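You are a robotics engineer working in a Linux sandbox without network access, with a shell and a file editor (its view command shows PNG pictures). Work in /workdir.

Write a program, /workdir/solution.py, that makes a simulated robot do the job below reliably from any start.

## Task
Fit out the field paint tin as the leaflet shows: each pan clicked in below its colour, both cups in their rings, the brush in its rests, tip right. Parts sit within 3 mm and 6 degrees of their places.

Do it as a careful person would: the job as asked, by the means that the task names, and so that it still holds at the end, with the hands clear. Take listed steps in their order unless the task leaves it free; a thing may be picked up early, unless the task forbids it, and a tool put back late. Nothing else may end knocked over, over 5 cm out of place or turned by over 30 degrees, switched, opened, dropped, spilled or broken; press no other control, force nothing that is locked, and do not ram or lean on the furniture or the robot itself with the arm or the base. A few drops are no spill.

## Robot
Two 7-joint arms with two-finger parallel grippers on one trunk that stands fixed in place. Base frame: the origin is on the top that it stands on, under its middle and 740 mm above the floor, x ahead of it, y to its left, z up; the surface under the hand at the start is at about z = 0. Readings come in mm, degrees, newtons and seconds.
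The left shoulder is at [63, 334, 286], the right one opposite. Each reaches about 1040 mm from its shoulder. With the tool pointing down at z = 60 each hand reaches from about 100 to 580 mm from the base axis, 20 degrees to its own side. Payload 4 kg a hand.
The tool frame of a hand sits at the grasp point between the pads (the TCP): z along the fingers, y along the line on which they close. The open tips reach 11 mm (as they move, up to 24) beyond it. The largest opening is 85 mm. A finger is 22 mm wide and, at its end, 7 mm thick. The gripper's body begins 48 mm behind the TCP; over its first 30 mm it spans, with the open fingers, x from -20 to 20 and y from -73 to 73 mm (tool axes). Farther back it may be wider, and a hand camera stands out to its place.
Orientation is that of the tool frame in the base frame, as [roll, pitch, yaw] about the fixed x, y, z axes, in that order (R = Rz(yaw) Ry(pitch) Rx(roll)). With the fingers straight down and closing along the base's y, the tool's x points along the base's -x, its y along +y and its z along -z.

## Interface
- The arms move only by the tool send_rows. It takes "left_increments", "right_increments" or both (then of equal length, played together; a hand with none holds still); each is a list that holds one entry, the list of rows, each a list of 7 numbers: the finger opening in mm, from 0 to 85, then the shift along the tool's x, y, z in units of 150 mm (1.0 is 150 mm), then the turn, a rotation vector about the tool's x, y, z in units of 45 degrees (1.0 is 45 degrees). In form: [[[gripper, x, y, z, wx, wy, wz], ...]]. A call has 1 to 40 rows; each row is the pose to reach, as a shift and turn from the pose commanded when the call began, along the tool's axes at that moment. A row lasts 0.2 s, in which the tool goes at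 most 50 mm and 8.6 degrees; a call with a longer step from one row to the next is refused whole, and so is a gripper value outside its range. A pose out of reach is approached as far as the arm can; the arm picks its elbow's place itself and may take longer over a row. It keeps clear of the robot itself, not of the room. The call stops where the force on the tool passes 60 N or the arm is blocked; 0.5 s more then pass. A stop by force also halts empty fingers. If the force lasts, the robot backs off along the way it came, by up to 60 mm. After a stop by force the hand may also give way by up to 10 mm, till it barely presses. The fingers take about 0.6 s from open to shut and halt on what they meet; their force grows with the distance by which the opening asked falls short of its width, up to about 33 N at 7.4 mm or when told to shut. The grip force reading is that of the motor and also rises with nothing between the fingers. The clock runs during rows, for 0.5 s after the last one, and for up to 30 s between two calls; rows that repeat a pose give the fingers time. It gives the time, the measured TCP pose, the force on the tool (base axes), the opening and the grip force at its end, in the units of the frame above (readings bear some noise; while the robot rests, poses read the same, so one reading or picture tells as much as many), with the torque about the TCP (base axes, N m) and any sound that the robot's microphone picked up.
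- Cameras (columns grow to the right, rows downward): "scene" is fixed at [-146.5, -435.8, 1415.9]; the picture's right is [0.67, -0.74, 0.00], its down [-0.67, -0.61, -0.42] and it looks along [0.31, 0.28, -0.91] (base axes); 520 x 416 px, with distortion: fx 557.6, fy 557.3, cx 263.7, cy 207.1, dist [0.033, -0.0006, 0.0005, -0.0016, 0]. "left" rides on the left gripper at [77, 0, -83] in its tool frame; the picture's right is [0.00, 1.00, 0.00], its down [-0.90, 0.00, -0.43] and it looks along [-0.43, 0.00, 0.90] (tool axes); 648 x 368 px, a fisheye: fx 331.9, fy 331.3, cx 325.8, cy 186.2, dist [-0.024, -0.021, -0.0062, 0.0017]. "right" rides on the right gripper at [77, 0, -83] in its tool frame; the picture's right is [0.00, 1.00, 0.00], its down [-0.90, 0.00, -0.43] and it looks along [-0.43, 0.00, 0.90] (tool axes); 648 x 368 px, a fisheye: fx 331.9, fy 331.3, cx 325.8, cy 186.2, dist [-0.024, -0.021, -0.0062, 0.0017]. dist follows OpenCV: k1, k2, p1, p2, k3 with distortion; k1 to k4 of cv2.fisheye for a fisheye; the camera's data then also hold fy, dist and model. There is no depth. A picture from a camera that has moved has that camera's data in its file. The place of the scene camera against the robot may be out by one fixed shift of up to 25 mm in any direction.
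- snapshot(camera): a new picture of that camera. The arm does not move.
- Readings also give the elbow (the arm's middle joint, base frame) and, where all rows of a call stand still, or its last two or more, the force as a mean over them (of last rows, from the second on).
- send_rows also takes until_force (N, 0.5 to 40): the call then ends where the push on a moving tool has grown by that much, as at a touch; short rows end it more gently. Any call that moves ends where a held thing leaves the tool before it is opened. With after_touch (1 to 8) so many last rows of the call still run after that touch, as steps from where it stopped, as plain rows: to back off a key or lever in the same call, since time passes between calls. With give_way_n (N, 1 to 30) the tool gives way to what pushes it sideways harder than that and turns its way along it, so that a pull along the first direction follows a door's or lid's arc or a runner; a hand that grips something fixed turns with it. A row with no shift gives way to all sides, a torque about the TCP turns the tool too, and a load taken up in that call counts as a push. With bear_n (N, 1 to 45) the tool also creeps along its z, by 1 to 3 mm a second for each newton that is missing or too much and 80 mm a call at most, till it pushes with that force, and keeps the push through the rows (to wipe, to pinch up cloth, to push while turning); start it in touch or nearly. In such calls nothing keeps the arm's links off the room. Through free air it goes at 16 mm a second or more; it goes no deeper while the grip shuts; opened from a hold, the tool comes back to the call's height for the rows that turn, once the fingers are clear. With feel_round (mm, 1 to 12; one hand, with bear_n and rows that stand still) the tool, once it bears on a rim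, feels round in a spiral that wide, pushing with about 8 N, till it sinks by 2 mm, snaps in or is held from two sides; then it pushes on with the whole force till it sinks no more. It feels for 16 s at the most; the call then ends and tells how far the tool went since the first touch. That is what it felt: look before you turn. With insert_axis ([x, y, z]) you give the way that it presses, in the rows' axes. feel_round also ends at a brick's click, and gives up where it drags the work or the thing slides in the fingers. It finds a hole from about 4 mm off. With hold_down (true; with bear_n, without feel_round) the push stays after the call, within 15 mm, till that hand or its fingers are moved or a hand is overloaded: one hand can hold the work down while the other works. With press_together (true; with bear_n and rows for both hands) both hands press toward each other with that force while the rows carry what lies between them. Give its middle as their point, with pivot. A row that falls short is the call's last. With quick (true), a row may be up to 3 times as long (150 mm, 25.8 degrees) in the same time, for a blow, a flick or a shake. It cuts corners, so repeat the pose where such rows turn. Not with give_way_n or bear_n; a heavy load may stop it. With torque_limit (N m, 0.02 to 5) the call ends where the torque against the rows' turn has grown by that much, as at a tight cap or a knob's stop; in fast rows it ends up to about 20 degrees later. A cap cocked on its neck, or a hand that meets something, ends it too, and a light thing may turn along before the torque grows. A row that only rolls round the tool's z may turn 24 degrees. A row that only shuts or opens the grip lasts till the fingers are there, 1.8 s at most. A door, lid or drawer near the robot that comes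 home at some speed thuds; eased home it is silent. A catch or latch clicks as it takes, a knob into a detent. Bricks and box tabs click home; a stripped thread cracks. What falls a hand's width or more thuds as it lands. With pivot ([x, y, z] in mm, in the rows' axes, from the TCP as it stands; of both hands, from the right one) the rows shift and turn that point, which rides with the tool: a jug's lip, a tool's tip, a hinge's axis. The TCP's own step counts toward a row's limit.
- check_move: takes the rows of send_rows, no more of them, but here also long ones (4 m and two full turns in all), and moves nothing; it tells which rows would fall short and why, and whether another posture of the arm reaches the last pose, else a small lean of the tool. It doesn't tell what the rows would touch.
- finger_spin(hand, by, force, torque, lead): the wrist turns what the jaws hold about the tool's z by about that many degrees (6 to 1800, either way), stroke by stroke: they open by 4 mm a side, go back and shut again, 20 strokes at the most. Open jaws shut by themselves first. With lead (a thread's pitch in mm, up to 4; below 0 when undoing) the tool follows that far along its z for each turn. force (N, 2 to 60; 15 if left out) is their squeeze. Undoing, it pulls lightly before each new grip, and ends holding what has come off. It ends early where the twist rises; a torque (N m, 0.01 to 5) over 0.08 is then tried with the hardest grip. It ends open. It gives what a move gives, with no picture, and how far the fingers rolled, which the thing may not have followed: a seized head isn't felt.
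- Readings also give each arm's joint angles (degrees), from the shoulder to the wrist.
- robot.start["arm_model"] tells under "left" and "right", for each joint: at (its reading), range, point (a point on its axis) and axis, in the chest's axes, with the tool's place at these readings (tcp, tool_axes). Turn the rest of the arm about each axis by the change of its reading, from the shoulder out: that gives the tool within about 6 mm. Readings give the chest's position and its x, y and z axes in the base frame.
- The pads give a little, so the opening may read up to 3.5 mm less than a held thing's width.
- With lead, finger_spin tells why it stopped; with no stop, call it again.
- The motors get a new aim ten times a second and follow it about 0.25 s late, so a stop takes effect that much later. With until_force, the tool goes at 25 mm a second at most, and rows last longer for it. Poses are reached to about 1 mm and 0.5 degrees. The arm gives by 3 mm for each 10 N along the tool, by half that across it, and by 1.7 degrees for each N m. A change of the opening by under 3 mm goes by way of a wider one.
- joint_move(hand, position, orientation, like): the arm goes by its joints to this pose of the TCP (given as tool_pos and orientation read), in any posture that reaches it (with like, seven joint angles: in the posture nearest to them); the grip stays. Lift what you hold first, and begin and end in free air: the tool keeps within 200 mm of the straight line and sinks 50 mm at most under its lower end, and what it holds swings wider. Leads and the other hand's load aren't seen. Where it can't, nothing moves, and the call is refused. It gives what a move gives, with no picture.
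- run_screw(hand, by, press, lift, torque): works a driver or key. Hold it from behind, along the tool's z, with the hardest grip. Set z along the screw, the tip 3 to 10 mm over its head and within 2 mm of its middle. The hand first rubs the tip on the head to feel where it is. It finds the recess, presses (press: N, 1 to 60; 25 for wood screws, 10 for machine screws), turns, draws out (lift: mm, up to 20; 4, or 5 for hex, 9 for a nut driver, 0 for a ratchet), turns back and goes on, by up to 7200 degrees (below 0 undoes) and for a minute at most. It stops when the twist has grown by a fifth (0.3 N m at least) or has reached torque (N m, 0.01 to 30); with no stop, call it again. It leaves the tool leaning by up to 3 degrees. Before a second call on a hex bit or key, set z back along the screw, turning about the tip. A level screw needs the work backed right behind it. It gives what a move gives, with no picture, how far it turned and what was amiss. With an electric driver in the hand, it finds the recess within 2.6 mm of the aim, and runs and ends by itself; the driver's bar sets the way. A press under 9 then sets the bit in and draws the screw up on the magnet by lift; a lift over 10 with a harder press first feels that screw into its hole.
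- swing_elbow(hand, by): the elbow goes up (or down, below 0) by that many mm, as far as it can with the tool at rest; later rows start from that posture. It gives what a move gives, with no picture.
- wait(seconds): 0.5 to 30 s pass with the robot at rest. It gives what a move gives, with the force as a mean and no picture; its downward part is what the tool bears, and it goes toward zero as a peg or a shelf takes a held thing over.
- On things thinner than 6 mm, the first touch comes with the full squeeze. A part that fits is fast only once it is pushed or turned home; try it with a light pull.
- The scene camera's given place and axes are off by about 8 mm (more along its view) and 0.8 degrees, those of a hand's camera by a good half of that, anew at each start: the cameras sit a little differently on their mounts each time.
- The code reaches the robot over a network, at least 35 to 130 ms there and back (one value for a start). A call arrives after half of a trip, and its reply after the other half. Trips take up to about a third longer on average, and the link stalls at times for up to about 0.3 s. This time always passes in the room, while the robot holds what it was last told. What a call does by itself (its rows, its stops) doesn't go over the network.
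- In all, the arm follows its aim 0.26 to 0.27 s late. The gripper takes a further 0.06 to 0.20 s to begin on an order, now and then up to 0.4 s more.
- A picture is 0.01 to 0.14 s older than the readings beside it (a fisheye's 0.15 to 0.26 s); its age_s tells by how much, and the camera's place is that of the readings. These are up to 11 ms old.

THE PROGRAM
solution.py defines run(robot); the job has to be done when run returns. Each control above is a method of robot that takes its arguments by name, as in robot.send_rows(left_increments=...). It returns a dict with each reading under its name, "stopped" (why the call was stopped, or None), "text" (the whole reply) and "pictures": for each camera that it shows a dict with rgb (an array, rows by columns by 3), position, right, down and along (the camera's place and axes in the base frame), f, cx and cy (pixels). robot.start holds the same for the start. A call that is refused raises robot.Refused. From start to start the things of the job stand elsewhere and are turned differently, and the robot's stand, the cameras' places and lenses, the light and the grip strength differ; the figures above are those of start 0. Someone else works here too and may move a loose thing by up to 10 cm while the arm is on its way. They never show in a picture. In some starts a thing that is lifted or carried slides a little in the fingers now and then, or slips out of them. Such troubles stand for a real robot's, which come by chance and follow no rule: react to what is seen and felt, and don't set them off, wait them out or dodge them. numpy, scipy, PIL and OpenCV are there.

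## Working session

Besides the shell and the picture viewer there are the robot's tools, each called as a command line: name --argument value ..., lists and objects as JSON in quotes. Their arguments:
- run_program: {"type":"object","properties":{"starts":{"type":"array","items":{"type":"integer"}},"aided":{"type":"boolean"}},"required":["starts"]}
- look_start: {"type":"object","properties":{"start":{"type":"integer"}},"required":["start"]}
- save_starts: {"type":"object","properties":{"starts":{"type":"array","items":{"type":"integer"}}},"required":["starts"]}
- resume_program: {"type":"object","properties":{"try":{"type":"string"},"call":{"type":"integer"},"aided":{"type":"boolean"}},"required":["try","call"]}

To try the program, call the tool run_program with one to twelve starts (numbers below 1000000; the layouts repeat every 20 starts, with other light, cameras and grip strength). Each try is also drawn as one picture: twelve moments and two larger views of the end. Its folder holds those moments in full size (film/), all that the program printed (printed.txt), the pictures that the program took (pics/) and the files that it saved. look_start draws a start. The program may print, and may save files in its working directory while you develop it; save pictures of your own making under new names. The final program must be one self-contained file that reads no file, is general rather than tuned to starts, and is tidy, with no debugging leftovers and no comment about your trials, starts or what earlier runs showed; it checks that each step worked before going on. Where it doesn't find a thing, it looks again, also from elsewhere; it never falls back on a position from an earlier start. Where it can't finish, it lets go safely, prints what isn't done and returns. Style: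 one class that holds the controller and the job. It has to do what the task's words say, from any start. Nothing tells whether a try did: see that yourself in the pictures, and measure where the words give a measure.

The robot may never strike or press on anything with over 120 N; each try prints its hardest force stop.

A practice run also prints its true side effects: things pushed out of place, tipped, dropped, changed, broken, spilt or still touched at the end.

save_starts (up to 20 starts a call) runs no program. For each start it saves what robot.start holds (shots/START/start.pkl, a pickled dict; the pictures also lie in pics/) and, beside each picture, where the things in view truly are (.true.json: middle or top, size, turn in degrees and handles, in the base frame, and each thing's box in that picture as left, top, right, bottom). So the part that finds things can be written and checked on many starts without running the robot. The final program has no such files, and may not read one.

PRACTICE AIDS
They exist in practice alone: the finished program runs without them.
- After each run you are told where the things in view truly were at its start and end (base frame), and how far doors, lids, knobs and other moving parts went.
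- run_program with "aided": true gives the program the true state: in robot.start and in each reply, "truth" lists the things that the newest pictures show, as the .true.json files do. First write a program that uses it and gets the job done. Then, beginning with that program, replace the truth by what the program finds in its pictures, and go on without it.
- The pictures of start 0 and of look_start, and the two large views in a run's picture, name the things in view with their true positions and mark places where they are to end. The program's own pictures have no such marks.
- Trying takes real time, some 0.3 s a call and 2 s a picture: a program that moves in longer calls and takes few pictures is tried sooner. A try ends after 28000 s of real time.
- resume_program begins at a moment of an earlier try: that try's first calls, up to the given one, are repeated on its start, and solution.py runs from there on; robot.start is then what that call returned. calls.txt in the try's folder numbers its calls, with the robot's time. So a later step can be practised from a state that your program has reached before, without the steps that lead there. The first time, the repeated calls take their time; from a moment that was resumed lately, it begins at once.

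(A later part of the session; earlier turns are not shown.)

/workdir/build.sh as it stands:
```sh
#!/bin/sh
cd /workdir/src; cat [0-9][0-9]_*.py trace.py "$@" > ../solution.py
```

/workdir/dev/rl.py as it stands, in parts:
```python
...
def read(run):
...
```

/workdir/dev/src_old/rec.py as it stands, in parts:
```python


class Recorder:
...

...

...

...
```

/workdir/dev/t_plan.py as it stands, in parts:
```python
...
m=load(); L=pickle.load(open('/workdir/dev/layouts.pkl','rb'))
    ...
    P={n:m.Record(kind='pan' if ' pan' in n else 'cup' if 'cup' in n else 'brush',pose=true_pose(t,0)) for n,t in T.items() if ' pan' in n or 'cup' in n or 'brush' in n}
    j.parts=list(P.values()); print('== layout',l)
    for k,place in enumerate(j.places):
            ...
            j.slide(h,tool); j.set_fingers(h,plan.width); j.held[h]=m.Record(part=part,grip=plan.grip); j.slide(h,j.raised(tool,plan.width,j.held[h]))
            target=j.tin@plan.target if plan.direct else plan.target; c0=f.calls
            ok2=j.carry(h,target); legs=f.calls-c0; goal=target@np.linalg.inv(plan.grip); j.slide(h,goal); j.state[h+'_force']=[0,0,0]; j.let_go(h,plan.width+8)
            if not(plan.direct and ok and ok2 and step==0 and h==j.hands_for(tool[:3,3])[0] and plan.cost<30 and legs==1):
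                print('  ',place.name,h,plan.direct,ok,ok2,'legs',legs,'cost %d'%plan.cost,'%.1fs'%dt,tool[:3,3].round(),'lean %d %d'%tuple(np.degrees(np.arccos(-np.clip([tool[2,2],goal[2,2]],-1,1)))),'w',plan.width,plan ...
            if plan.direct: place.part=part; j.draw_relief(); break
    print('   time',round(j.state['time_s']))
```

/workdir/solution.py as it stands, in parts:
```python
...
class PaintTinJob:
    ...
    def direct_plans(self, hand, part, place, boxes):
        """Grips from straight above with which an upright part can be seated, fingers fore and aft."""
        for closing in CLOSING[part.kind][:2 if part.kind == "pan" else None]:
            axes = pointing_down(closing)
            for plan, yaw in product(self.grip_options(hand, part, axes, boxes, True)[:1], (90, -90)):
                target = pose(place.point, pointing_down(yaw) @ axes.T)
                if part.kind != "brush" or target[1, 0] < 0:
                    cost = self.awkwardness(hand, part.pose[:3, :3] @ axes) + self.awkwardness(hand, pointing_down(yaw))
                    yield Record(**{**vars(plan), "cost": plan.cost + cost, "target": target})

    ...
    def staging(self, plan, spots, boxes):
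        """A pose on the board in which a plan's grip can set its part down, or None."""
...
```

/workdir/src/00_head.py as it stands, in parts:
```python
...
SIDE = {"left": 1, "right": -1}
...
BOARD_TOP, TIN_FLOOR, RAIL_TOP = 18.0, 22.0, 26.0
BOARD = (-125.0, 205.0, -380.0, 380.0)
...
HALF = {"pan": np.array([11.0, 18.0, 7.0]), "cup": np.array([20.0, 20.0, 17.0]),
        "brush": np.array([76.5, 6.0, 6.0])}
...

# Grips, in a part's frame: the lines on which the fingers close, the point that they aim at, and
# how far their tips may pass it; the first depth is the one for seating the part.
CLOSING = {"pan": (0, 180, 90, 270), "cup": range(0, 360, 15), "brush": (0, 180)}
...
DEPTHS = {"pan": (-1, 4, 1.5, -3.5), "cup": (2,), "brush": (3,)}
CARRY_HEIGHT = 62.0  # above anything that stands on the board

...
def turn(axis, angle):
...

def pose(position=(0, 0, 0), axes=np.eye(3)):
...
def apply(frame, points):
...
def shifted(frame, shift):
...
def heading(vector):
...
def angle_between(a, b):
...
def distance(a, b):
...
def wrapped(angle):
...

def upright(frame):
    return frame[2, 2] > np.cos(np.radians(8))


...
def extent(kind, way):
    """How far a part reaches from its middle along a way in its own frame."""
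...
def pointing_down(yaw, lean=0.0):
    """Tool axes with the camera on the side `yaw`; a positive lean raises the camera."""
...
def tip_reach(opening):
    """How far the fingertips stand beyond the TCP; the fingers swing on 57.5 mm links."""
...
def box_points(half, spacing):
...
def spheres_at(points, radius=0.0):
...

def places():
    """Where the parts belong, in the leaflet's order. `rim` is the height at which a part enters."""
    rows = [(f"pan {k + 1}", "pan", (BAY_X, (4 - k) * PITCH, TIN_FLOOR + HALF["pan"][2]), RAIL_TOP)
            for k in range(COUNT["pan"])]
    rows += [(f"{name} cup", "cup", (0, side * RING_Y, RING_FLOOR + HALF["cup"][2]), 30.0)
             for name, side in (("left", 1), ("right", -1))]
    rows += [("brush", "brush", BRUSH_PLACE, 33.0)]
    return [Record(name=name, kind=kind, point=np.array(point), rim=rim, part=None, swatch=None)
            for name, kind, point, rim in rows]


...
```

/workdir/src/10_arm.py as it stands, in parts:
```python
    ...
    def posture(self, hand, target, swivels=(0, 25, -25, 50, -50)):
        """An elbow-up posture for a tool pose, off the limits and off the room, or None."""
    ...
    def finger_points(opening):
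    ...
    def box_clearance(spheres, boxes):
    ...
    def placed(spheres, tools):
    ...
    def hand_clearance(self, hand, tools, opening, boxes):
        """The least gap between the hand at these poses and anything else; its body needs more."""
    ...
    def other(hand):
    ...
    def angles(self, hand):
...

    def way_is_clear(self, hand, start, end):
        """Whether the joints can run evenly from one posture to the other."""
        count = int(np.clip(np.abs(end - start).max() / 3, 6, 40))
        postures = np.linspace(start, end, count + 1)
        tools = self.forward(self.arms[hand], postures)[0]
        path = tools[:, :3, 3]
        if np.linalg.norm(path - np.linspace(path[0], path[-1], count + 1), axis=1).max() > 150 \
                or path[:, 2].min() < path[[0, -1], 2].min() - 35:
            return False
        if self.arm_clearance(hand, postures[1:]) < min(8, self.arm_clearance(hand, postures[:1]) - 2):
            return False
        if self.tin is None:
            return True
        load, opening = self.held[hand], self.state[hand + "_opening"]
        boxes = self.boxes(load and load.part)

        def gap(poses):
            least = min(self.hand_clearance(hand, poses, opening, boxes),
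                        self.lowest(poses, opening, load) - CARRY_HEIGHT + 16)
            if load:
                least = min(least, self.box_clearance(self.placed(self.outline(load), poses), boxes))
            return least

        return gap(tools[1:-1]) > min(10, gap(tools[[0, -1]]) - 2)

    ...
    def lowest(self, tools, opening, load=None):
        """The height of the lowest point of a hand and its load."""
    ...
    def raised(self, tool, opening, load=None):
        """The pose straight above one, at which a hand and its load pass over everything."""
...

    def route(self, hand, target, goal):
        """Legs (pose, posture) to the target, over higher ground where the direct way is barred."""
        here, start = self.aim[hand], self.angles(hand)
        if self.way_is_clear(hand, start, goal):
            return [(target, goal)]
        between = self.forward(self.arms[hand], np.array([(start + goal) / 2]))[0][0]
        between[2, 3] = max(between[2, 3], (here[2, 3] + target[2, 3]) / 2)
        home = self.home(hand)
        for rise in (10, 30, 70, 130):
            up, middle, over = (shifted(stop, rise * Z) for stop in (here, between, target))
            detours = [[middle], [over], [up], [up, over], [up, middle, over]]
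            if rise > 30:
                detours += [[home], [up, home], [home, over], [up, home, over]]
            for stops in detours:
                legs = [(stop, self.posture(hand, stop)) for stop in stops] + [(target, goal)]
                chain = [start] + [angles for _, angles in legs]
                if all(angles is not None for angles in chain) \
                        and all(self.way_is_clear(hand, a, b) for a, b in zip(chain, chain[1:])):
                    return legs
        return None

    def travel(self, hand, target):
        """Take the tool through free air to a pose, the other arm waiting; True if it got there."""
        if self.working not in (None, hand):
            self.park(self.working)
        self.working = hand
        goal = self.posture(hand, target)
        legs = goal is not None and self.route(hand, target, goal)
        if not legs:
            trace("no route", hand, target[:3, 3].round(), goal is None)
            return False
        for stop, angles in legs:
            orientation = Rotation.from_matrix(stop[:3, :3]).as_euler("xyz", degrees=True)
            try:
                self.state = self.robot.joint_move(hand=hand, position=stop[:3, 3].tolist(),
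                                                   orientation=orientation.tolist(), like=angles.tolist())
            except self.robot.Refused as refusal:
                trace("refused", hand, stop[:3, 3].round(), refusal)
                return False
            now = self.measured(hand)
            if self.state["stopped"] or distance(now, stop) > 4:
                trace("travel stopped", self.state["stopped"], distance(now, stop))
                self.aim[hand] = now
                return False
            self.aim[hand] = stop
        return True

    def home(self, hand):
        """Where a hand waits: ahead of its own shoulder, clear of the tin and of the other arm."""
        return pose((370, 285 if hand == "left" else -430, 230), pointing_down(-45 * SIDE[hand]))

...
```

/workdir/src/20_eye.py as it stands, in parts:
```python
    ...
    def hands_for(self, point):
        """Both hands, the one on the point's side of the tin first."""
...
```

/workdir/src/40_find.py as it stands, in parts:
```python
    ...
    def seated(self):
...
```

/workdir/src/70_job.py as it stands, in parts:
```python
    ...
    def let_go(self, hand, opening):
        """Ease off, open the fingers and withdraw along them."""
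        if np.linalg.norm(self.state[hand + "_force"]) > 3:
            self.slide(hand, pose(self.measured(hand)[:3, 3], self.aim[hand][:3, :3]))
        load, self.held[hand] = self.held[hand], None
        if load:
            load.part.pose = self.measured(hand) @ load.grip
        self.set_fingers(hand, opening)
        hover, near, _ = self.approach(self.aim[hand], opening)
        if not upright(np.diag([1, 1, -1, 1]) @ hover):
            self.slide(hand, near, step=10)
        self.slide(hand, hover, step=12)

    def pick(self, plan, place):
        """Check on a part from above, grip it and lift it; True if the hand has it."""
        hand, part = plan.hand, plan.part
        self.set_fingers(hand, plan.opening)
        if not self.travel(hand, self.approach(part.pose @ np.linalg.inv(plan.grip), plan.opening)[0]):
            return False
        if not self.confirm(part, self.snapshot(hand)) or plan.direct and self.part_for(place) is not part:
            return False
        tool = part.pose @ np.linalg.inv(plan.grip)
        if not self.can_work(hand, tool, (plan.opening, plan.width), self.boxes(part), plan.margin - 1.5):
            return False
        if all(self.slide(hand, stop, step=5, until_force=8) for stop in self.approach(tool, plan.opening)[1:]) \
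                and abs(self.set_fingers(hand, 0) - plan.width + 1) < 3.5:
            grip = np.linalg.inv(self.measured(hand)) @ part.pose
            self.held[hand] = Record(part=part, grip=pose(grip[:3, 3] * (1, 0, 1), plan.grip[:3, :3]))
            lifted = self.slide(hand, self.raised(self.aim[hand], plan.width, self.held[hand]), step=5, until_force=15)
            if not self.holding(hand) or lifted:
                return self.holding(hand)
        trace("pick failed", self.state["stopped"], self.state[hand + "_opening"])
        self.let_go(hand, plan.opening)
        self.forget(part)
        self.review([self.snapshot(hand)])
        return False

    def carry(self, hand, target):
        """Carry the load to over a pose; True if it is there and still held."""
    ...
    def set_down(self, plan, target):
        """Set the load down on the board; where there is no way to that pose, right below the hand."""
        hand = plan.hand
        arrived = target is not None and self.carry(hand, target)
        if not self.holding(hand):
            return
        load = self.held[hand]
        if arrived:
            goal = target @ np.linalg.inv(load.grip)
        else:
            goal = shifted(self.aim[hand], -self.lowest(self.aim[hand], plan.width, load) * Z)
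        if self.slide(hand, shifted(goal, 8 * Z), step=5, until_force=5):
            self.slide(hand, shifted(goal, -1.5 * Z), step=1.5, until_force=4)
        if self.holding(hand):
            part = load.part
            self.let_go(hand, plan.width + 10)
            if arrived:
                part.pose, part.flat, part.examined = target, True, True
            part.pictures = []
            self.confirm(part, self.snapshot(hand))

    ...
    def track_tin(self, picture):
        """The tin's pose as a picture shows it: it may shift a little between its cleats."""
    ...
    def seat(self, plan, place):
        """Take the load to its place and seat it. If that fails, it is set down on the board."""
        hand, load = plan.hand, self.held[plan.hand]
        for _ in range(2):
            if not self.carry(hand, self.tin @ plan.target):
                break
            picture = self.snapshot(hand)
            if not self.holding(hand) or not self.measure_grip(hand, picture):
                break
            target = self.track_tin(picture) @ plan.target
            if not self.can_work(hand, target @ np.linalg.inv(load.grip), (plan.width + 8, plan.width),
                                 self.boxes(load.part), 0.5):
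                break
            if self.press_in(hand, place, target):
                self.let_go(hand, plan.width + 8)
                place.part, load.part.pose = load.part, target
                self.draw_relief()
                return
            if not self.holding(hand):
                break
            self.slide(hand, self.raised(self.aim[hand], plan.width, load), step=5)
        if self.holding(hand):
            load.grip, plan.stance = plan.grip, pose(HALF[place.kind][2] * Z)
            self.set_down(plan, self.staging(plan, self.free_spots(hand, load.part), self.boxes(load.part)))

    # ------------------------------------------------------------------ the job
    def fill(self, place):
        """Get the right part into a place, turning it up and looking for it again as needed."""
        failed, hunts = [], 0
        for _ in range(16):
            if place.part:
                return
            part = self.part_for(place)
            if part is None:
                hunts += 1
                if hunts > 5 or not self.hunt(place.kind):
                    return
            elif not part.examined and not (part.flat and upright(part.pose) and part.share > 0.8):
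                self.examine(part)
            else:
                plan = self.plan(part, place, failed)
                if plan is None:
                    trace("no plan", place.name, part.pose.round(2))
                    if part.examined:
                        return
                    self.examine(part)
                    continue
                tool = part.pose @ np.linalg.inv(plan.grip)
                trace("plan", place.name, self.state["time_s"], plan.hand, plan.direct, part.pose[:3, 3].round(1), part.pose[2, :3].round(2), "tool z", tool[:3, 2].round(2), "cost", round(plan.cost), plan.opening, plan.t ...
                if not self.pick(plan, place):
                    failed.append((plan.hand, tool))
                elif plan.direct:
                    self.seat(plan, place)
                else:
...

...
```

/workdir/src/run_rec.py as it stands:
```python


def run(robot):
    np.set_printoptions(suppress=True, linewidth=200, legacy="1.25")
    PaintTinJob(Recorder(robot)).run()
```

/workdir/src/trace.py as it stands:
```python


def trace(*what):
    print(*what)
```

```bash
cd /workdir; cat > dev/ed.py <<'E'
def sub(path, old, new, count=1):
    path='/workdir/src/'+path
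    s=open(path).read(); assert old in s, (path, old); open(path,'w').write(s.replace(old,new,count))
def between(path, start, end, new):
    path='/workdir/src/'+path
    s=open(path).read(); i=s.index(start); k=s.index(end,i) if end else len(s); open(path,'w').write(s[:i]+new+s[k:])
E
cat > src/60_plan.py <<'E'

    # ------------------------------------------------------------------ planning grips
    #
    # A plan takes a part either straight to its place (`turns` is None) or to a free spot on the
    # board, where it is left that many quarter turns from upright.

    def approach(self, tool, opening):
        """The way in to a gripping pose: from carrying height down, then along the fingers."""
        near = tool @ pose(-26 * Z)
        return self.raised(near, opening), near, tool

    def can_work(self, hand, tool, openings, boxes, margin):
        """Whether a hand can come in to a pose, move its fingers between two openings, and rise."""
        hover, near, _ = self.approach(tool, openings[0])
        way = [hover, near, (near + tool) / 2, shifted(tool, 12 * Z), shifted(tool, 30 * Z)]
        return all(self.hand_clearance(hand, tool, opening, boxes) > margin for opening in openings) \
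            and self.hand_clearance(hand, way, openings[0], boxes) > margin \
            and all(self.posture(hand, stop) is not None for stop in (tool, hover))

    @staticmethod
    def awkwardness(hand, axes):
        """A cost for leaning the tool and for turning it from the hand's easy yaw."""
        yaw = heading((axes[1, 1], -axes[0, 1]))
        return 0.25 * lean_of(axes) + abs(wrapped(yaw + 60 * SIDE[hand])) / 10

    def grips(self, part, axes, depths, offsets, boxes):
        """Plans to grip a part with these tool axes, given in its frame; the firmest and freest first."""
        width, plans = 2 * extent(part.kind, axes[:, 1]), []
        for depth, offset in product(depths, offsets):
            tool = pose(GRIP_POINT[part.kind] + axes @ (offset, 0, depth - tip_reach(width)), axes)
            shut, wide, narrow = (self.box_clearance(self.placed(self.finger_points(width + spare), part.pose @ tool),
                                                     boxes) for spare in (0, 14, 7))
            for spare, gap in ((14, min(shut, wide)), (7, min(shut, narrow))):
                if gap > 1:
                    plans.append(Record(part=part, tool=part.pose @ tool, grip=np.linalg.inv(tool), width=width,
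                                        opening=width + spare, margin=min(gap, 3) - 0.5,
                                        cost=abs(offset) - 2 * depth + 14 - spare + 15 * max(0, 3.5 - gap)))
        return sorted(plans, key=lambda plan: plan.cost)

    def seating_grips(self, part, boxes):
        """Grips from above, or nearly, in which an upright part can be seated."""
        for closing, angle in product(CLOSING[part.kind], (0, 5, -5, 10, -10, 15, -15)):
            axes = closing @ pointing_down(0, angle)
            if part.kind != "pan" or abs(axes[1, 1]) > 0.5:
                for plan in self.grips(part, axes, [SEATING_DEPTH[part.kind] - 0.11 * lean_of(axes)], [0], boxes)[:1]:
                    plan.cost, plan.stance = plan.cost + 0.8 * lean_of(axes), np.eye(4)
                    yield plan

    def turning_grips(self, part, turns, boxes):
        """Grips in which a part can be set down so many quarter turns from upright."""
        for closing, angle in product(CLOSING[part.kind], range(-180, 180, 15)):
            axes = closing @ pointing_down(0, angle)
            world, sideways = part.pose[:3, :3] @ axes, np.cross(axes[:, 1], Z)
            if lean_of(world) > 66 or abs(axes[2, 1]) > 0.01 or part.kind == "brush" and abs(angle) > 30 \
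                    or abs(world[2, 1]) > (0.7 if part.kind == "pan" else 0.3):
                continue
            for up in ([Z], [sideways, -sideways], [-Z])[turns]:
                height = extent(part.kind, up)
                stance = pose(height * Z, np.array([np.cross(axes[:, 1], up), axes[:, 1], up]))
                lean = lean_of(stance[:3, :3] @ axes)
                if lean < 66:
                    plans = self.grips(part, axes, DEPTHS[part.kind], OFFSETS[part.kind], boxes)
                    for plan in islice((plan for plan in plans
                                        if self.lowest(stance @ np.linalg.inv(plan.grip), plan.width) > 2.5), 2):
                        plan.cost, plan.stance = plan.cost + 2 * height + 0.25 * lean, stance
                        yield plan

    def pickable(self, part, turns, boxes):
        """The plans, each with a hand, whose grip that hand can take; the best first."""
        grips = self.seating_grips(part, boxes) if turns is None else self.turning_grips(part, turns, boxes)
        plans = [Record(hand=hand, turns=turns, rank=plan.cost + cost + self.awkwardness(hand, plan.tool), **vars(plan))
                 for plan, (cost, hand) in product(grips, zip((0, 30), self.hands_for(part.pose[:3, 3])))]
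        return (plan for plan in sorted(plans, key=lambda plan: plan.rank)
                if self.can_work(plan.hand, plan.tool, (plan.opening, plan.width), boxes, plan.margin))

    def free_spots(self, hand, part, boxes):
        """Roomy spots on the board, those handiest for a hand first."""
        x, y = np.mgrid[BOARD[0] + 25:BOARD[1] - 24:20, BOARD[2] + 30:BOARD[3] - 29:20].reshape(2, -1)
        points = apply(self.tin, np.column_stack([x, y, np.full(len(x), BOARD_TOP)]))
        above_board = [column[2:] for column in boxes]
        rooms = np.array([self.box_clearance(spheres_at([point + 8 * Z]), above_board) for point in points])
        reaches = np.linalg.norm((points - self.arms[hand].shoulder)[:, :2], axis=1)
        costs = np.abs(reaches - 360) / 6 + np.linalg.norm(points - part.pose[:3, 3], axis=1) / 20 \
            - np.minimum(rooms, 65) + 30 * (y * SIDE[hand] < 0)
        spots = []
        for k in np.argsort(costs):
            if rooms[k] > 32 and all(np.linalg.norm(points[k] - spot) > 45 for spot in spots):
                spots.append(points[k])
        return spots[:8]

    def targets(self, plan, place, boxes):
        """The poses, in the place or on the board, in which a plan's grip can leave its part."""
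        hand, kind, release = plan.hand, plan.part.kind, (plan.width + 8, plan.width)
        if plan.turns is None:
            spots, yaws, margin = [apply(self.tin, place.point)], PLACE_YAWS[kind], 1
        else:
            spots, yaws, margin = self.free_spots(hand, plan.part, boxes), range(0, 360, 30), 2
        for spot in spots:
            targets = [pose(spot, self.tin[:3, :3] @ turn(Z, yaw)) @ plan.stance for yaw in yaws]
            for target in sorted(targets, key=lambda target: self.awkwardness(hand, target @ np.linalg.inv(plan.grip))):
                outline = spheres_at(apply(target, box_points(HALF[kind], 8)) + 4 * Z)
                if (plan.turns is None or self.box_clearance(outline, boxes) > 0) \
                        and self.can_work(hand, target @ np.linalg.inv(plan.grip), release, boxes, margin):
                    yield target

    def leads_on(self, part, turns, place, boxes):
        """Whether a part so many turns from upright could be taken a step further from its pose."""
        if turns:
            return any(self.pickable(part, turns - 1, boxes))
        return any(True for plan in self.pickable(part, None, boxes) for _ in self.targets(plan, place, boxes))

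    def plan(self, part, place, failed):
        """How to take a part to its place or a step toward it, but not as in the failed plans."""
        boxes, dead_ends = self.boxes(part), []
        most = 0 if part.pose[2, 2] > 0.95 or part.kind == "brush" else 1 if part.pose[2, 2] > -0.3 else 2
        for turns in [None] * upright(part.pose) + list(range(most + 1)):
            for plan in self.pickable(part, turns, boxes):
                hand, load = plan.hand, Record(part=part, grip=plan.grip)
                if any(hand == other.hand and alike(plan.tool, other.tool) for other in failed):
                    continue
                for plan.target in self.targets(plan, place, boxes):
                    if len(dead_ends) > 40 or any(alike(plan.target, other) for other in dead_ends):
                        continue
                    if turns is not None and not self.leads_on(Record(kind=part.kind, pose=plan.target), turns, place, boxes):
                        dead_ends.append(plan.target)
                        continue
                    lifted, over = (self.raised(tool, plan.width, load)
                                    for tool in (plan.tool, plan.target @ np.linalg.inv(plan.grip)))
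                    hover = self.approach(plan.tool, plan.opening)[0]
                    if self.route(hand, self.aim[hand], self.angles(hand), hover, plan.opening) \
                            and self.route(hand, lifted, self.posture(hand, lifted), over, plan.width, load):
                        return plan
                    break
        return None
E
cd dev; python3 - <<'E'
from ed import *
between('00_head.py','# Grips, in a part','CARRY_HEIGHT','''# Grips, in a part's frame: the point that the fingers aim at, and how far their tips pass it.
GRIP_POINT = {"pan": 0 * X, "cup": 0 * X, "brush": -19 * X}
SEATING_DEPTH = {"pan": -1, "cup": -3, "brush": 3}
DEPTHS = {"pan": (4, 1.5, -1, -3.5), "cup": (3,), "brush": (3, 1.5)}
OFFSETS = {"pan": (0, 4, -4, 8, -8), "cup": (0,), "brush": (0, 20, -20)}
PLACE_YAWS = {"pan": (90, -90), "cup": range(0, 360, 30), "brush": (-90,)}
''')
sub('00_head.py','''def upright(frame):
    return frame[2, 2] > np.cos(np.radians(8))
''','''def alike(a, b):
    return distance(a, b) < 6 and angle_between(a, b) < 10


def upright(frame):
    return bool(frame[2, 2] > np.cos(np.radians(8)))


def lean_of(tool):
    """The angle between a tool's fingers and straight down."""
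    return np.degrees(np.arccos(np.clip(-tool[2, 2], -1, 1)))
''')
sub('00_head.py','''def places():''','''def closings(kind):
    """Turns that take a part's y to the lines on which the fingers may close on it."""
    yaws = range(0, 360, {"pan": 90, "cup": 30, "brush": 180}[kind])
    return [turn(X, roll) @ turn(Z, yaw) for yaw in yaws for roll in ((0, 5, -5, 9, -9) if kind == "brush" else (0,))]


def places():''')
sub('60_plan.py','CLOSING[part.kind]','closings(part.kind)',2)
sub('10_arm.py','pose((370, 285 if hand == "left" else -430, 230)','pose((370, 285 if hand == "left" else -620, 230)')
sub('10_arm.py','def way_is_clear(self, hand, start, end):','def way_is_clear(self, hand, start, end, opening, load):')
sub('10_arm.py','''        load, opening = self.held[hand], self.state[hand + "_opening"]
''','')
between('10_arm.py','    def route(','        between = self.forward','''    def route(self, hand, here, start, target, opening, load=None):
        """Legs (pose, posture) from a pose and posture to a target, higher up where need be; or None."""
        goal = self.posture(hand, target)
        if start is None or goal is None:
            return None
        if self.way_is_clear(hand, start, goal, opening, load):
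            return [(target, goal)]
''')
sub('10_arm.py','self.way_is_clear(hand, a, b) for','self.way_is_clear(hand, a, b, opening, load) for')
between('10_arm.py','        goal = self.posture(hand, target)\n        legs =','            return False','''        legs = self.route(hand, self.aim[hand], self.angles(hand), target, self.state[hand + "_opening"], self.held[hand])
        if not legs:
            trace("no route", hand, target[:3, 3].round())
''')
j='70_job.py'
sub(j,"if not upright(np.diag([1, 1, -1, 1]) @ hover):","if lean_of(hover) > 3:")
sub(j,"self.approach(part.pose @ np.linalg.inv(plan.grip), plan.opening)[0]","self.approach(plan.tool, plan.opening)[0]")
sub(j,"or plan.direct and self","or plan.turns is None and self")
sub(j,"self.let_go(hand, plan.width + 10)","self.let_go(hand, plan.width + 8)")
sub(j,"self.carry(hand, self.tin @ plan.target)","self.carry(hand, plan.target)")
sub(j,"target = self.track_tin(picture) @ plan.target","target = self.track_tin(picture) @ np.linalg.inv(self.tin) @ plan.target")
sub(j,'''            load.grip, plan.stance = plan.grip, pose(HALF[place.kind][2] * Z)
            self.set_down(plan, self.staging(plan, self.free_spots(hand, load.part), self.boxes(load.part)))
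''','''            load.grip, plan.turns, plan.stance = plan.grip, 0, pose(HALF[place.kind][2] * Z)
            self.set_down(plan, next(self.targets(plan, place, self.boxes(load.part)), None))
''')
sub(j,'''                tool = part.pose @ np.linalg.inv(plan.grip)
                trace("plan", place.name, self.state["time_s"], plan.hand, plan.direct, part.pose[:3, 3].round(1), part.pose[2, :3].round(2), "tool z", tool[:3, 2].round(2), "cost", round(plan.cost)''','''                trace("plan", place.name, self.state["time_s"], plan.hand, plan.turns, part.pose[:3, 3].round(1), part.pose[2, :3].round(2), "tool z", plan.tool[:3, 2].round(2), "cost", round(plan.rank)''')
sub(j,"failed.append((plan.hand, tool))","failed.append(plan)")
sub(j,"elif plan.direct:","elif plan.turns is None:")
s=open('t_plan.py').read()
s=s.replace("target=j.tin@plan.target if plan.direct else plan.target","plan.direct=plan.turns is None; target=plan.target; top=[]; jm=f.joint_move; f.joint_move=lambda **k:(top.append(k['position'][2]),jm(**k))[1]")
s=s.replace("legs=f.calls-c0;","legs=f.calls-c0; f.joint_move=jm;")
s=s.replace("plan.cost<30 and legs==1","dt<2 and max(top)<140")
s=s[:s.index("                print('  ',place.name,h,")]+'''                print(' ',place.name,h[0],plan.turns,'' if ok and ok2 else 'NOROUTE','top %d c%d %.0fs'%(max(top),plan.rank,dt),*tool[:2,3].round().astype(int),'lean %d %d'%(m.lean_of(tool),m.lean_of(goal)),'w%d'%plan.width,'->',*target[:2,3].round().astype(int))
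'''+s[s.index("            if plan.direct: place.part"):]
s=s.replace("print('== layout',l)","print('==',l)").replace("    print('   time',round(j.state['time_s']))\n","")
open('t_plan.py','w').write(s)
E
cd ..; ./build.sh; (timeout 560 python3 dev/t_plan.py 0 2 4 6 8 10 12 14 16 18 > /tmp/a.txt 2>&1; touch /tmp/a.done) & timeout 560 python3 dev/t_plan.py 1 3 5 7 9 11 13 15 17 19 > /tmp/b.txt 2>&1; wait; cat /tmp/a.txt /tmp/b.txt | head -120
```

```text
== 0
  pan 2 r 0  top 92 c40 1s 151 -399 lean 29 29 w22 -> 445 -480
  pan 2 r None  top 92 c7 0s 445 -480 lean 0 0 w36 -> 321 -52
  pan 3 l 0  top 92 c26 1s 275 274 lean 15 15 w22 -> 305 200
  pan 3 l None  top 92 c10 0s 305 200 lean 0 0 w36 -> 321 -78
== 2
  pan 2 l None  top 93 c50 0s 185 -335 lean 9 9 w36 -> 271 -2
  pan 3 l 0  top 92 c35 1s 153 252 lean 29 29 w22 -> 415 270
  pan 3 l None  top 92 c11 0s 415 270 lean 0 0 w36 -> 271 -28
  pan 7 l 1  top 102 c61 2s 115 136 lean 45 44 w36 -> 395 190
  pan 7 l 0  top 120 c59 1s 395 168 lean 44 45 w36 -> 395 190
  pan 7 l None  top 92 c5 0s 395 190 lean 0 0 w36 -> 271 -132
== 4
  pan 7 l 0  top 105 c40 2s 165 104 lean 2 59 w22 -> 205 60
  pan 7 l None  top 92 c8 0s 205 60 lean 0 0 w36 -> 321 -182
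== 6
  pan 8 r 0  top 109 c48 1s 262 -568 lean 5 45 w22 -> 365 -530
  pan 8 r None  top 92 c11 0s 365 -530 lean 0 0 w36 -> 321 -258
== 8
  pan 2 l None  top 93 c62 0s 189 -297 lean 9 9 w36 -> 321 48
  pan 3 l 1  top 93 c40 2s 180 371 lean 29 29 w36 -> 305 320
  pan 3 l 0  top 123 c50 1s 305 337 lean 30 59 w36 -> 305 320
  pan 3 l None  top 93 c8 0s 306 318 lean 4 4 w36 -> 321 22
  pan 7 r None  top 103 c45 2s 187 230 lean 9 9 w36 -> 321 -82
  pan 8 l None  top 92 c36 0s 251 -308 lean 0 0 w36 -> 321 -108
== 10
  pan 2 l None  top 93 c45 0s 211 -389 lean 4 4 w36 -> 321 -52
== 12
== 14
  pan 3 l 0  top 106 c37 1s 110 74 lean 4 45 w22 -> 175 50
  pan 3 l None  top 92 c10 0s 175 50 lean 0 0 w36 -> 271 -128
  pan 7 l 1  top 102 c37 1s 114 -28 lean 15 15 w36 -> 155 10
  pan 7 l 0  top 100 c56 1s 166 -9 lean 44 45 w36 -> 155 10
  pan 7 l None  top 92 c5 0s 155 10 lean 0 0 w36 -> 271 -232
== 16
  pan 1 l 0  top 92 c36 5s 185 240 lean 30 29 w22 -> 415 220
  pan 1 l None  top 92 c11 0s 415 220 lean 0 0 w36 -> 271 -26
  pan 3 r None  top 92 c37 0s 101 169 lean 0 0 w36 -> 271 -78
== 18
  pan 7 l 0  top 91 c45 1s 113 27 lean 29 29 w36 -> 155 10
  pan 7 l None  top 92 c2 0s 155 10 lean 0 0 w36 -> 271 -232
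== 1
  pan 3 l 0  top 102 c28 1s 248 227 lean 15 15 w22 -> 205 10
  pan 3 l None  top 92 c10 0s 205 10 lean 0 0 w36 -> 321 -128
== 3
  pan 3 r None  top 92 c34 0s 191 184 lean 0 0 w36 -> 321 -78
== 5
  pan 2 l None  top 93 c50 0s 240 -398 lean 9 9 w36 -> 321 -2
  pan 3 l 0  top 91 c35 5s 182 230 lean 29 29 w36 -> 305 250
  pan 3 l None  top 92 c2 0s 305 250 lean 0 0 w36 -> 321 -28
== 7
  pan 1 l 0  top 91 c22 3s 220 231 lean 15 15 w22 -> 415 220
  pan 1 l None  top 92 c10 0s 415 220 lean 0 0 w36 -> 271 -26
  pan 2 r 1  top 103 c52 2s 103 -428 lean 29 29 w36 -> 395 -480
  pan 2 r 0  top 119 c59 1s 395 -458 lean 44 45 w36 -> 395 -480
  pan 2 r None  top 122 c2 0s 395 -480 lean 0 0 w36 -> 271 -52
  pan 3 r 0  top 163 c83 2s 87 184 lean 29 59 w36 -> 395 -480
  pan 3 r None  top 92 c5 0s 395 -480 lean 0 0 w36 -> 271 -78
  pan 7 l 1  top 91 c34 1s 110 71 lean 0 0 w36 -> 355 140
  pan 7 l 0  top 120 c56 1s 366 121 lean 45 45 w36 -> 375 160
  pan 7 l None  top 92 c5 0s 375 160 lean 0 0 w36 -> 271 -182
== 9
  pan 2 r 0  top 91 c28 2s 182 -449 lean 15 15 w22 -> 395 -530
  pan 2 r None  top 122 c11 0s 395 -530 lean 0 0 w36 -> 271 -102
== 11
  pan 2 r 1  top 95 c59 1s 112 -502 lean 29 29 w36 -> 395 -530
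  pan 2 r 0  top 123 c50 1s 395 -547 lean 30 59 w36 -> 395 -530
  pan 2 r None  top 122 c5 1s 395 -530 lean 0 0 w36 -> 271 -102
  pan 7 l 0  top 103 c32 2s 103 13 lean 15 15 w22 -> 155 10
  pan 7 l None  top 92 c8 0s 155 10 lean 0 0 w36 -> 271 -232
== 13
  pan 2 r 1  top 119 c64 1s 167 -467 lean 30 60 w36 -> 305 -480
  pan 2 r 0  top 123 c47 1s 297 -494 lean 30 59 w36 -> 305 -480
  pan 2 r None  top 92 c2 0s 305 -480 lean 0 0 w36 -> 321 -52
== 15
  pan 3 r None  top 122 c32 0s 213 220 lean 0 0 w36 -> 321 -28
== 17
== 19
  pan 2 r 1  top 99 c53 1s 174 -511 lean 29 60 w36 -> 395 -430
  pan 2 r 0  top 119 c59 1s 395 -408 lean 45 45 w36 -> 395 -430
  pan 2 r None  top 122 c2 0s 395 -430 lean 0 0 w36 -> 271 -2
```

```bash
cd /workdir; ./build.sh rec.py run_rec.py; python3 -c "import solution"
```

```text
(no output)
```

run_program --starts '[112]' --aided true

```text
start 112: the program ran to its end; ended at 2170 s after 1365 calls; force stops 0; side effects: none; picture: runs/008_start112/film.png
truly, at the start (base frame, mm): water cup middle [460.0, 140.0, 35.0], turned -90.0 degrees; water cup middle [460.0, -400.0, 35.0], turned -90.0 degrees; pocket brush middle [349.0, -355.0, 30.0], turned -90.0 degrees; yellow paint pan middle [320.0, 180.0, 25.0], turned -83.0 degrees; orange paint pan middle [259.0, -507.0, 25.0], turned 54.0 degrees; red paint pan middle [271.0, 214.0, 25.0], turned 171.0 degrees; pink paint pan middle [390.0, 180.0, 25.0], turned -98.0 degrees; purple paint pan middle [380.0, -430.0, 25.0], turned -86.0 degrees; blue paint pan middle [424.0, 25.0, 25.0], turned 89.0 degrees; teal paint pan middle [223.0, 115.0, 25.0], turned 18.0 degrees; green paint pan middle [310.0, -430.0, 25.0], turned -82.0 degrees; brown paint pan middle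 [330.0, 90.0, 25.0], turned 102.0 degrees; field paint tin lid middle [423.0, -130.0, 28.0], turned to -0.0 degrees (shut 180.0, open 0.0); field paint tin middle [305.0, -130.0, 26.0], turned -90.0 degrees; drawing board middle [345.0, -130.0, 15.0], turned -90.0 degrees; paint tin leaflet middle [630.0, 170.0, 133.0], turned -90.0 degrees
truly, at the end (base frame, mm): water cup middle [304.0, 29.0, 39.0], turned -89.0 degrees; water cup middle [306.0, -290.0, 39.0], turned -89.0 degrees; pocket brush middle [271.0, -135.0, 31.0], turned -180.0 degrees; yellow paint pan middle [321.0, -26.0, 29.0], turned -89.0 degrees; orange paint pan middle [321.0, -52.0, 29.0], turned 90.0 degrees; red paint pan middle [304.0, 159.0, 25.0], turned 120.0 degrees; pink paint pan middle [321.0, -104.0, 29.0], turned -89.0 degrees; purple paint pan middle [400.0, -430.0, 25.0], turned -115.0 degrees; blue paint pan middle [321.0, -156.0, 29.0], turned 90.0 degrees; teal paint pan middle [404.0, 221.0, 25.0], turned -60.0 degrees; green paint pan middle [322.0, -209.0, 30.0], turned -90.0 degrees; brown paint pan middle [322.0, -234.0, 29.0], turned 90.0 degrees; paint tin leaflet middle [630.0, 170.0, 133.0], turned -90.0 degrees; blue painting shirt middle [633.0, -601.0, 38.0]; washing basket middle [627.0, -590.0, 30.0], turned -90.0 degrees
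truly, parts that move: field paint tin lid turns from 180 (shut) to 0 (open) degrees: -0 at the start, -0 to -0 on the way, -0 at the end
m pan [0.5 0.1 0. ] 0.2 31.6 0.98
plan pan 9 1960.5 left None [205.4  60.3  25.2] [-0. -0.  1.] tool z [ 0. -0. -1.] cost 2 50.0 [ 321. -234.   29.] [0. 0. 1.]
confirm pan [-0.1 -0.1 -0. ] 0.1 32.0 0.98
grip 0.64 [-1.08  0.22  1.51] [ 0.1 -1.6 -0.1]
tin [-0.61  0.61 -0.01] 0.03 61.8 0.99
press pan 9 -1.37 [ 0.32 -1.03] [0.1, -0.7, 3.4] None True ['head pan, tilt: [-18.9, 59.2]', 'heard: snap']
plan left cup 1983.8 left None [405.   99.4  35.3] [-0. -0.  1.] tool z [-0. -0. -1.] cost 6 54.00000000000001 [305.  28.  37.] [0. 0. 1.]
confirm cup [-0.1 -0.   0. ] 0.6 24.3 0.89
grip 0.74 [-0.48  0.41  0.38] [ 0.2 -0.6  0. ]
tin [-0.54  0.4  -0.  ] 0.04 21.2 0.97
press left cup 1.55 [0.44 0.14] [-1.6, 2.8, 11.9] None False ['head pan, tilt: [-18.9, 59.2]']
press left cup 0.65 [-0.96  0.94] [1.8, -2.6, 6.1] None False ['the left tool went since the first touch: [-1.7, 0.1, -0.7]', 'head pan, tilt: [-18.9, 59.2]']
plan right cup 2026.1 right None [ 460.  -400.2   35.2] [0. 0. 1.] tool z [ 0.  0. -1.] cost 6 54.0 [ 305. -288.   37.] [0. 0. 1.]
confirm cup [ 0.5 -0.6  0. ] 0.1 21.2 0.83
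grip 0.69 [ 1.35 -0.39 -1.23] [-0.3  1.1 -0. ]
tin [ 0.   -1.14 -0.  ] 0.05 18.1 0.95
confirm cup [1.5 1.  0. ] 0.1 21.5 0.84
plan right cup 2070.2 right None [ 326.5 -478.9   35.2] [0. 0. 1.] tool z [ 0.  0. -1.] cost 6 54.0 [ 305. -288.   37.] [0. 0. 1.]
confirm cup [-0.  -0.   0.1] 0.0 20.1 0.81
grip 0.7 [-0.54 -0.41  0.46] [-0.2 -1.1 -0. ]
tin [ 0.08 -1.08 -0.  ] 0.05 17.4 0.94
press right cup 3.03 [1.42 0.57] [0.6, 0.1, 14.3] None False ['head pan, tilt: [-18.9, 59.2]']
press right cup 1.44 [ 2.42 -1.93] [-6.4, 4.6, 8.2] None False ['the right tool went since the first touch: [1.6, -2.8, -1.4]', 'head pan, tilt: [-18.9, 59.2]']
plan brush 2110.8 right None [ 349.5 -355.4   30. ] [-0.  0.  1.] tool z [-0. -0. -1.] cost 0 26.00000000000002 [ 271. -141.   29.] [0. 0. 1.]
confirm brush [ 0.5  0.  -0.2] 0.3 19.6 0.77
grip 0.77 [-5.55  0.53  6.44] [ 0.  -0.8  0.1]
tin [ 0.18 -0.58 -0.01] 0.15 72.9 0.99
press brush -3.32 [-0.02  0.11] [1.1, 0.0, 0.5] None False ['head pan, tilt: [-18.9, 59.2]']
inspect pan 1 [ 0.5 -0.3 -0.8] 1.2 0.82
inspect pan 2 [ 1.3 -0.9 -0.5] 0.2 0.87
inspect pan 4 [ 1.6 -0.  -0.3] 0.7 0.72
inspect pan 6 [ 1.8 -1.1 -0.3] 0.6 0.79
inspect pan 8 [ 2.2 -1.   0.8] 0.5 0.89
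inspect pan 9 [ 1.8 -1.3 -0. ] 0.2 0.92
inspect left cup [ 0.6 -0.2  1.6] 0.4 0.93
inspect right cup [ 2.  -1.1  1.8] 0.5 0.89
inspect brush [0.2 0.8 1.7] 0.3 0.75
Not in place: pan 3, pan 5, pan 7.
```

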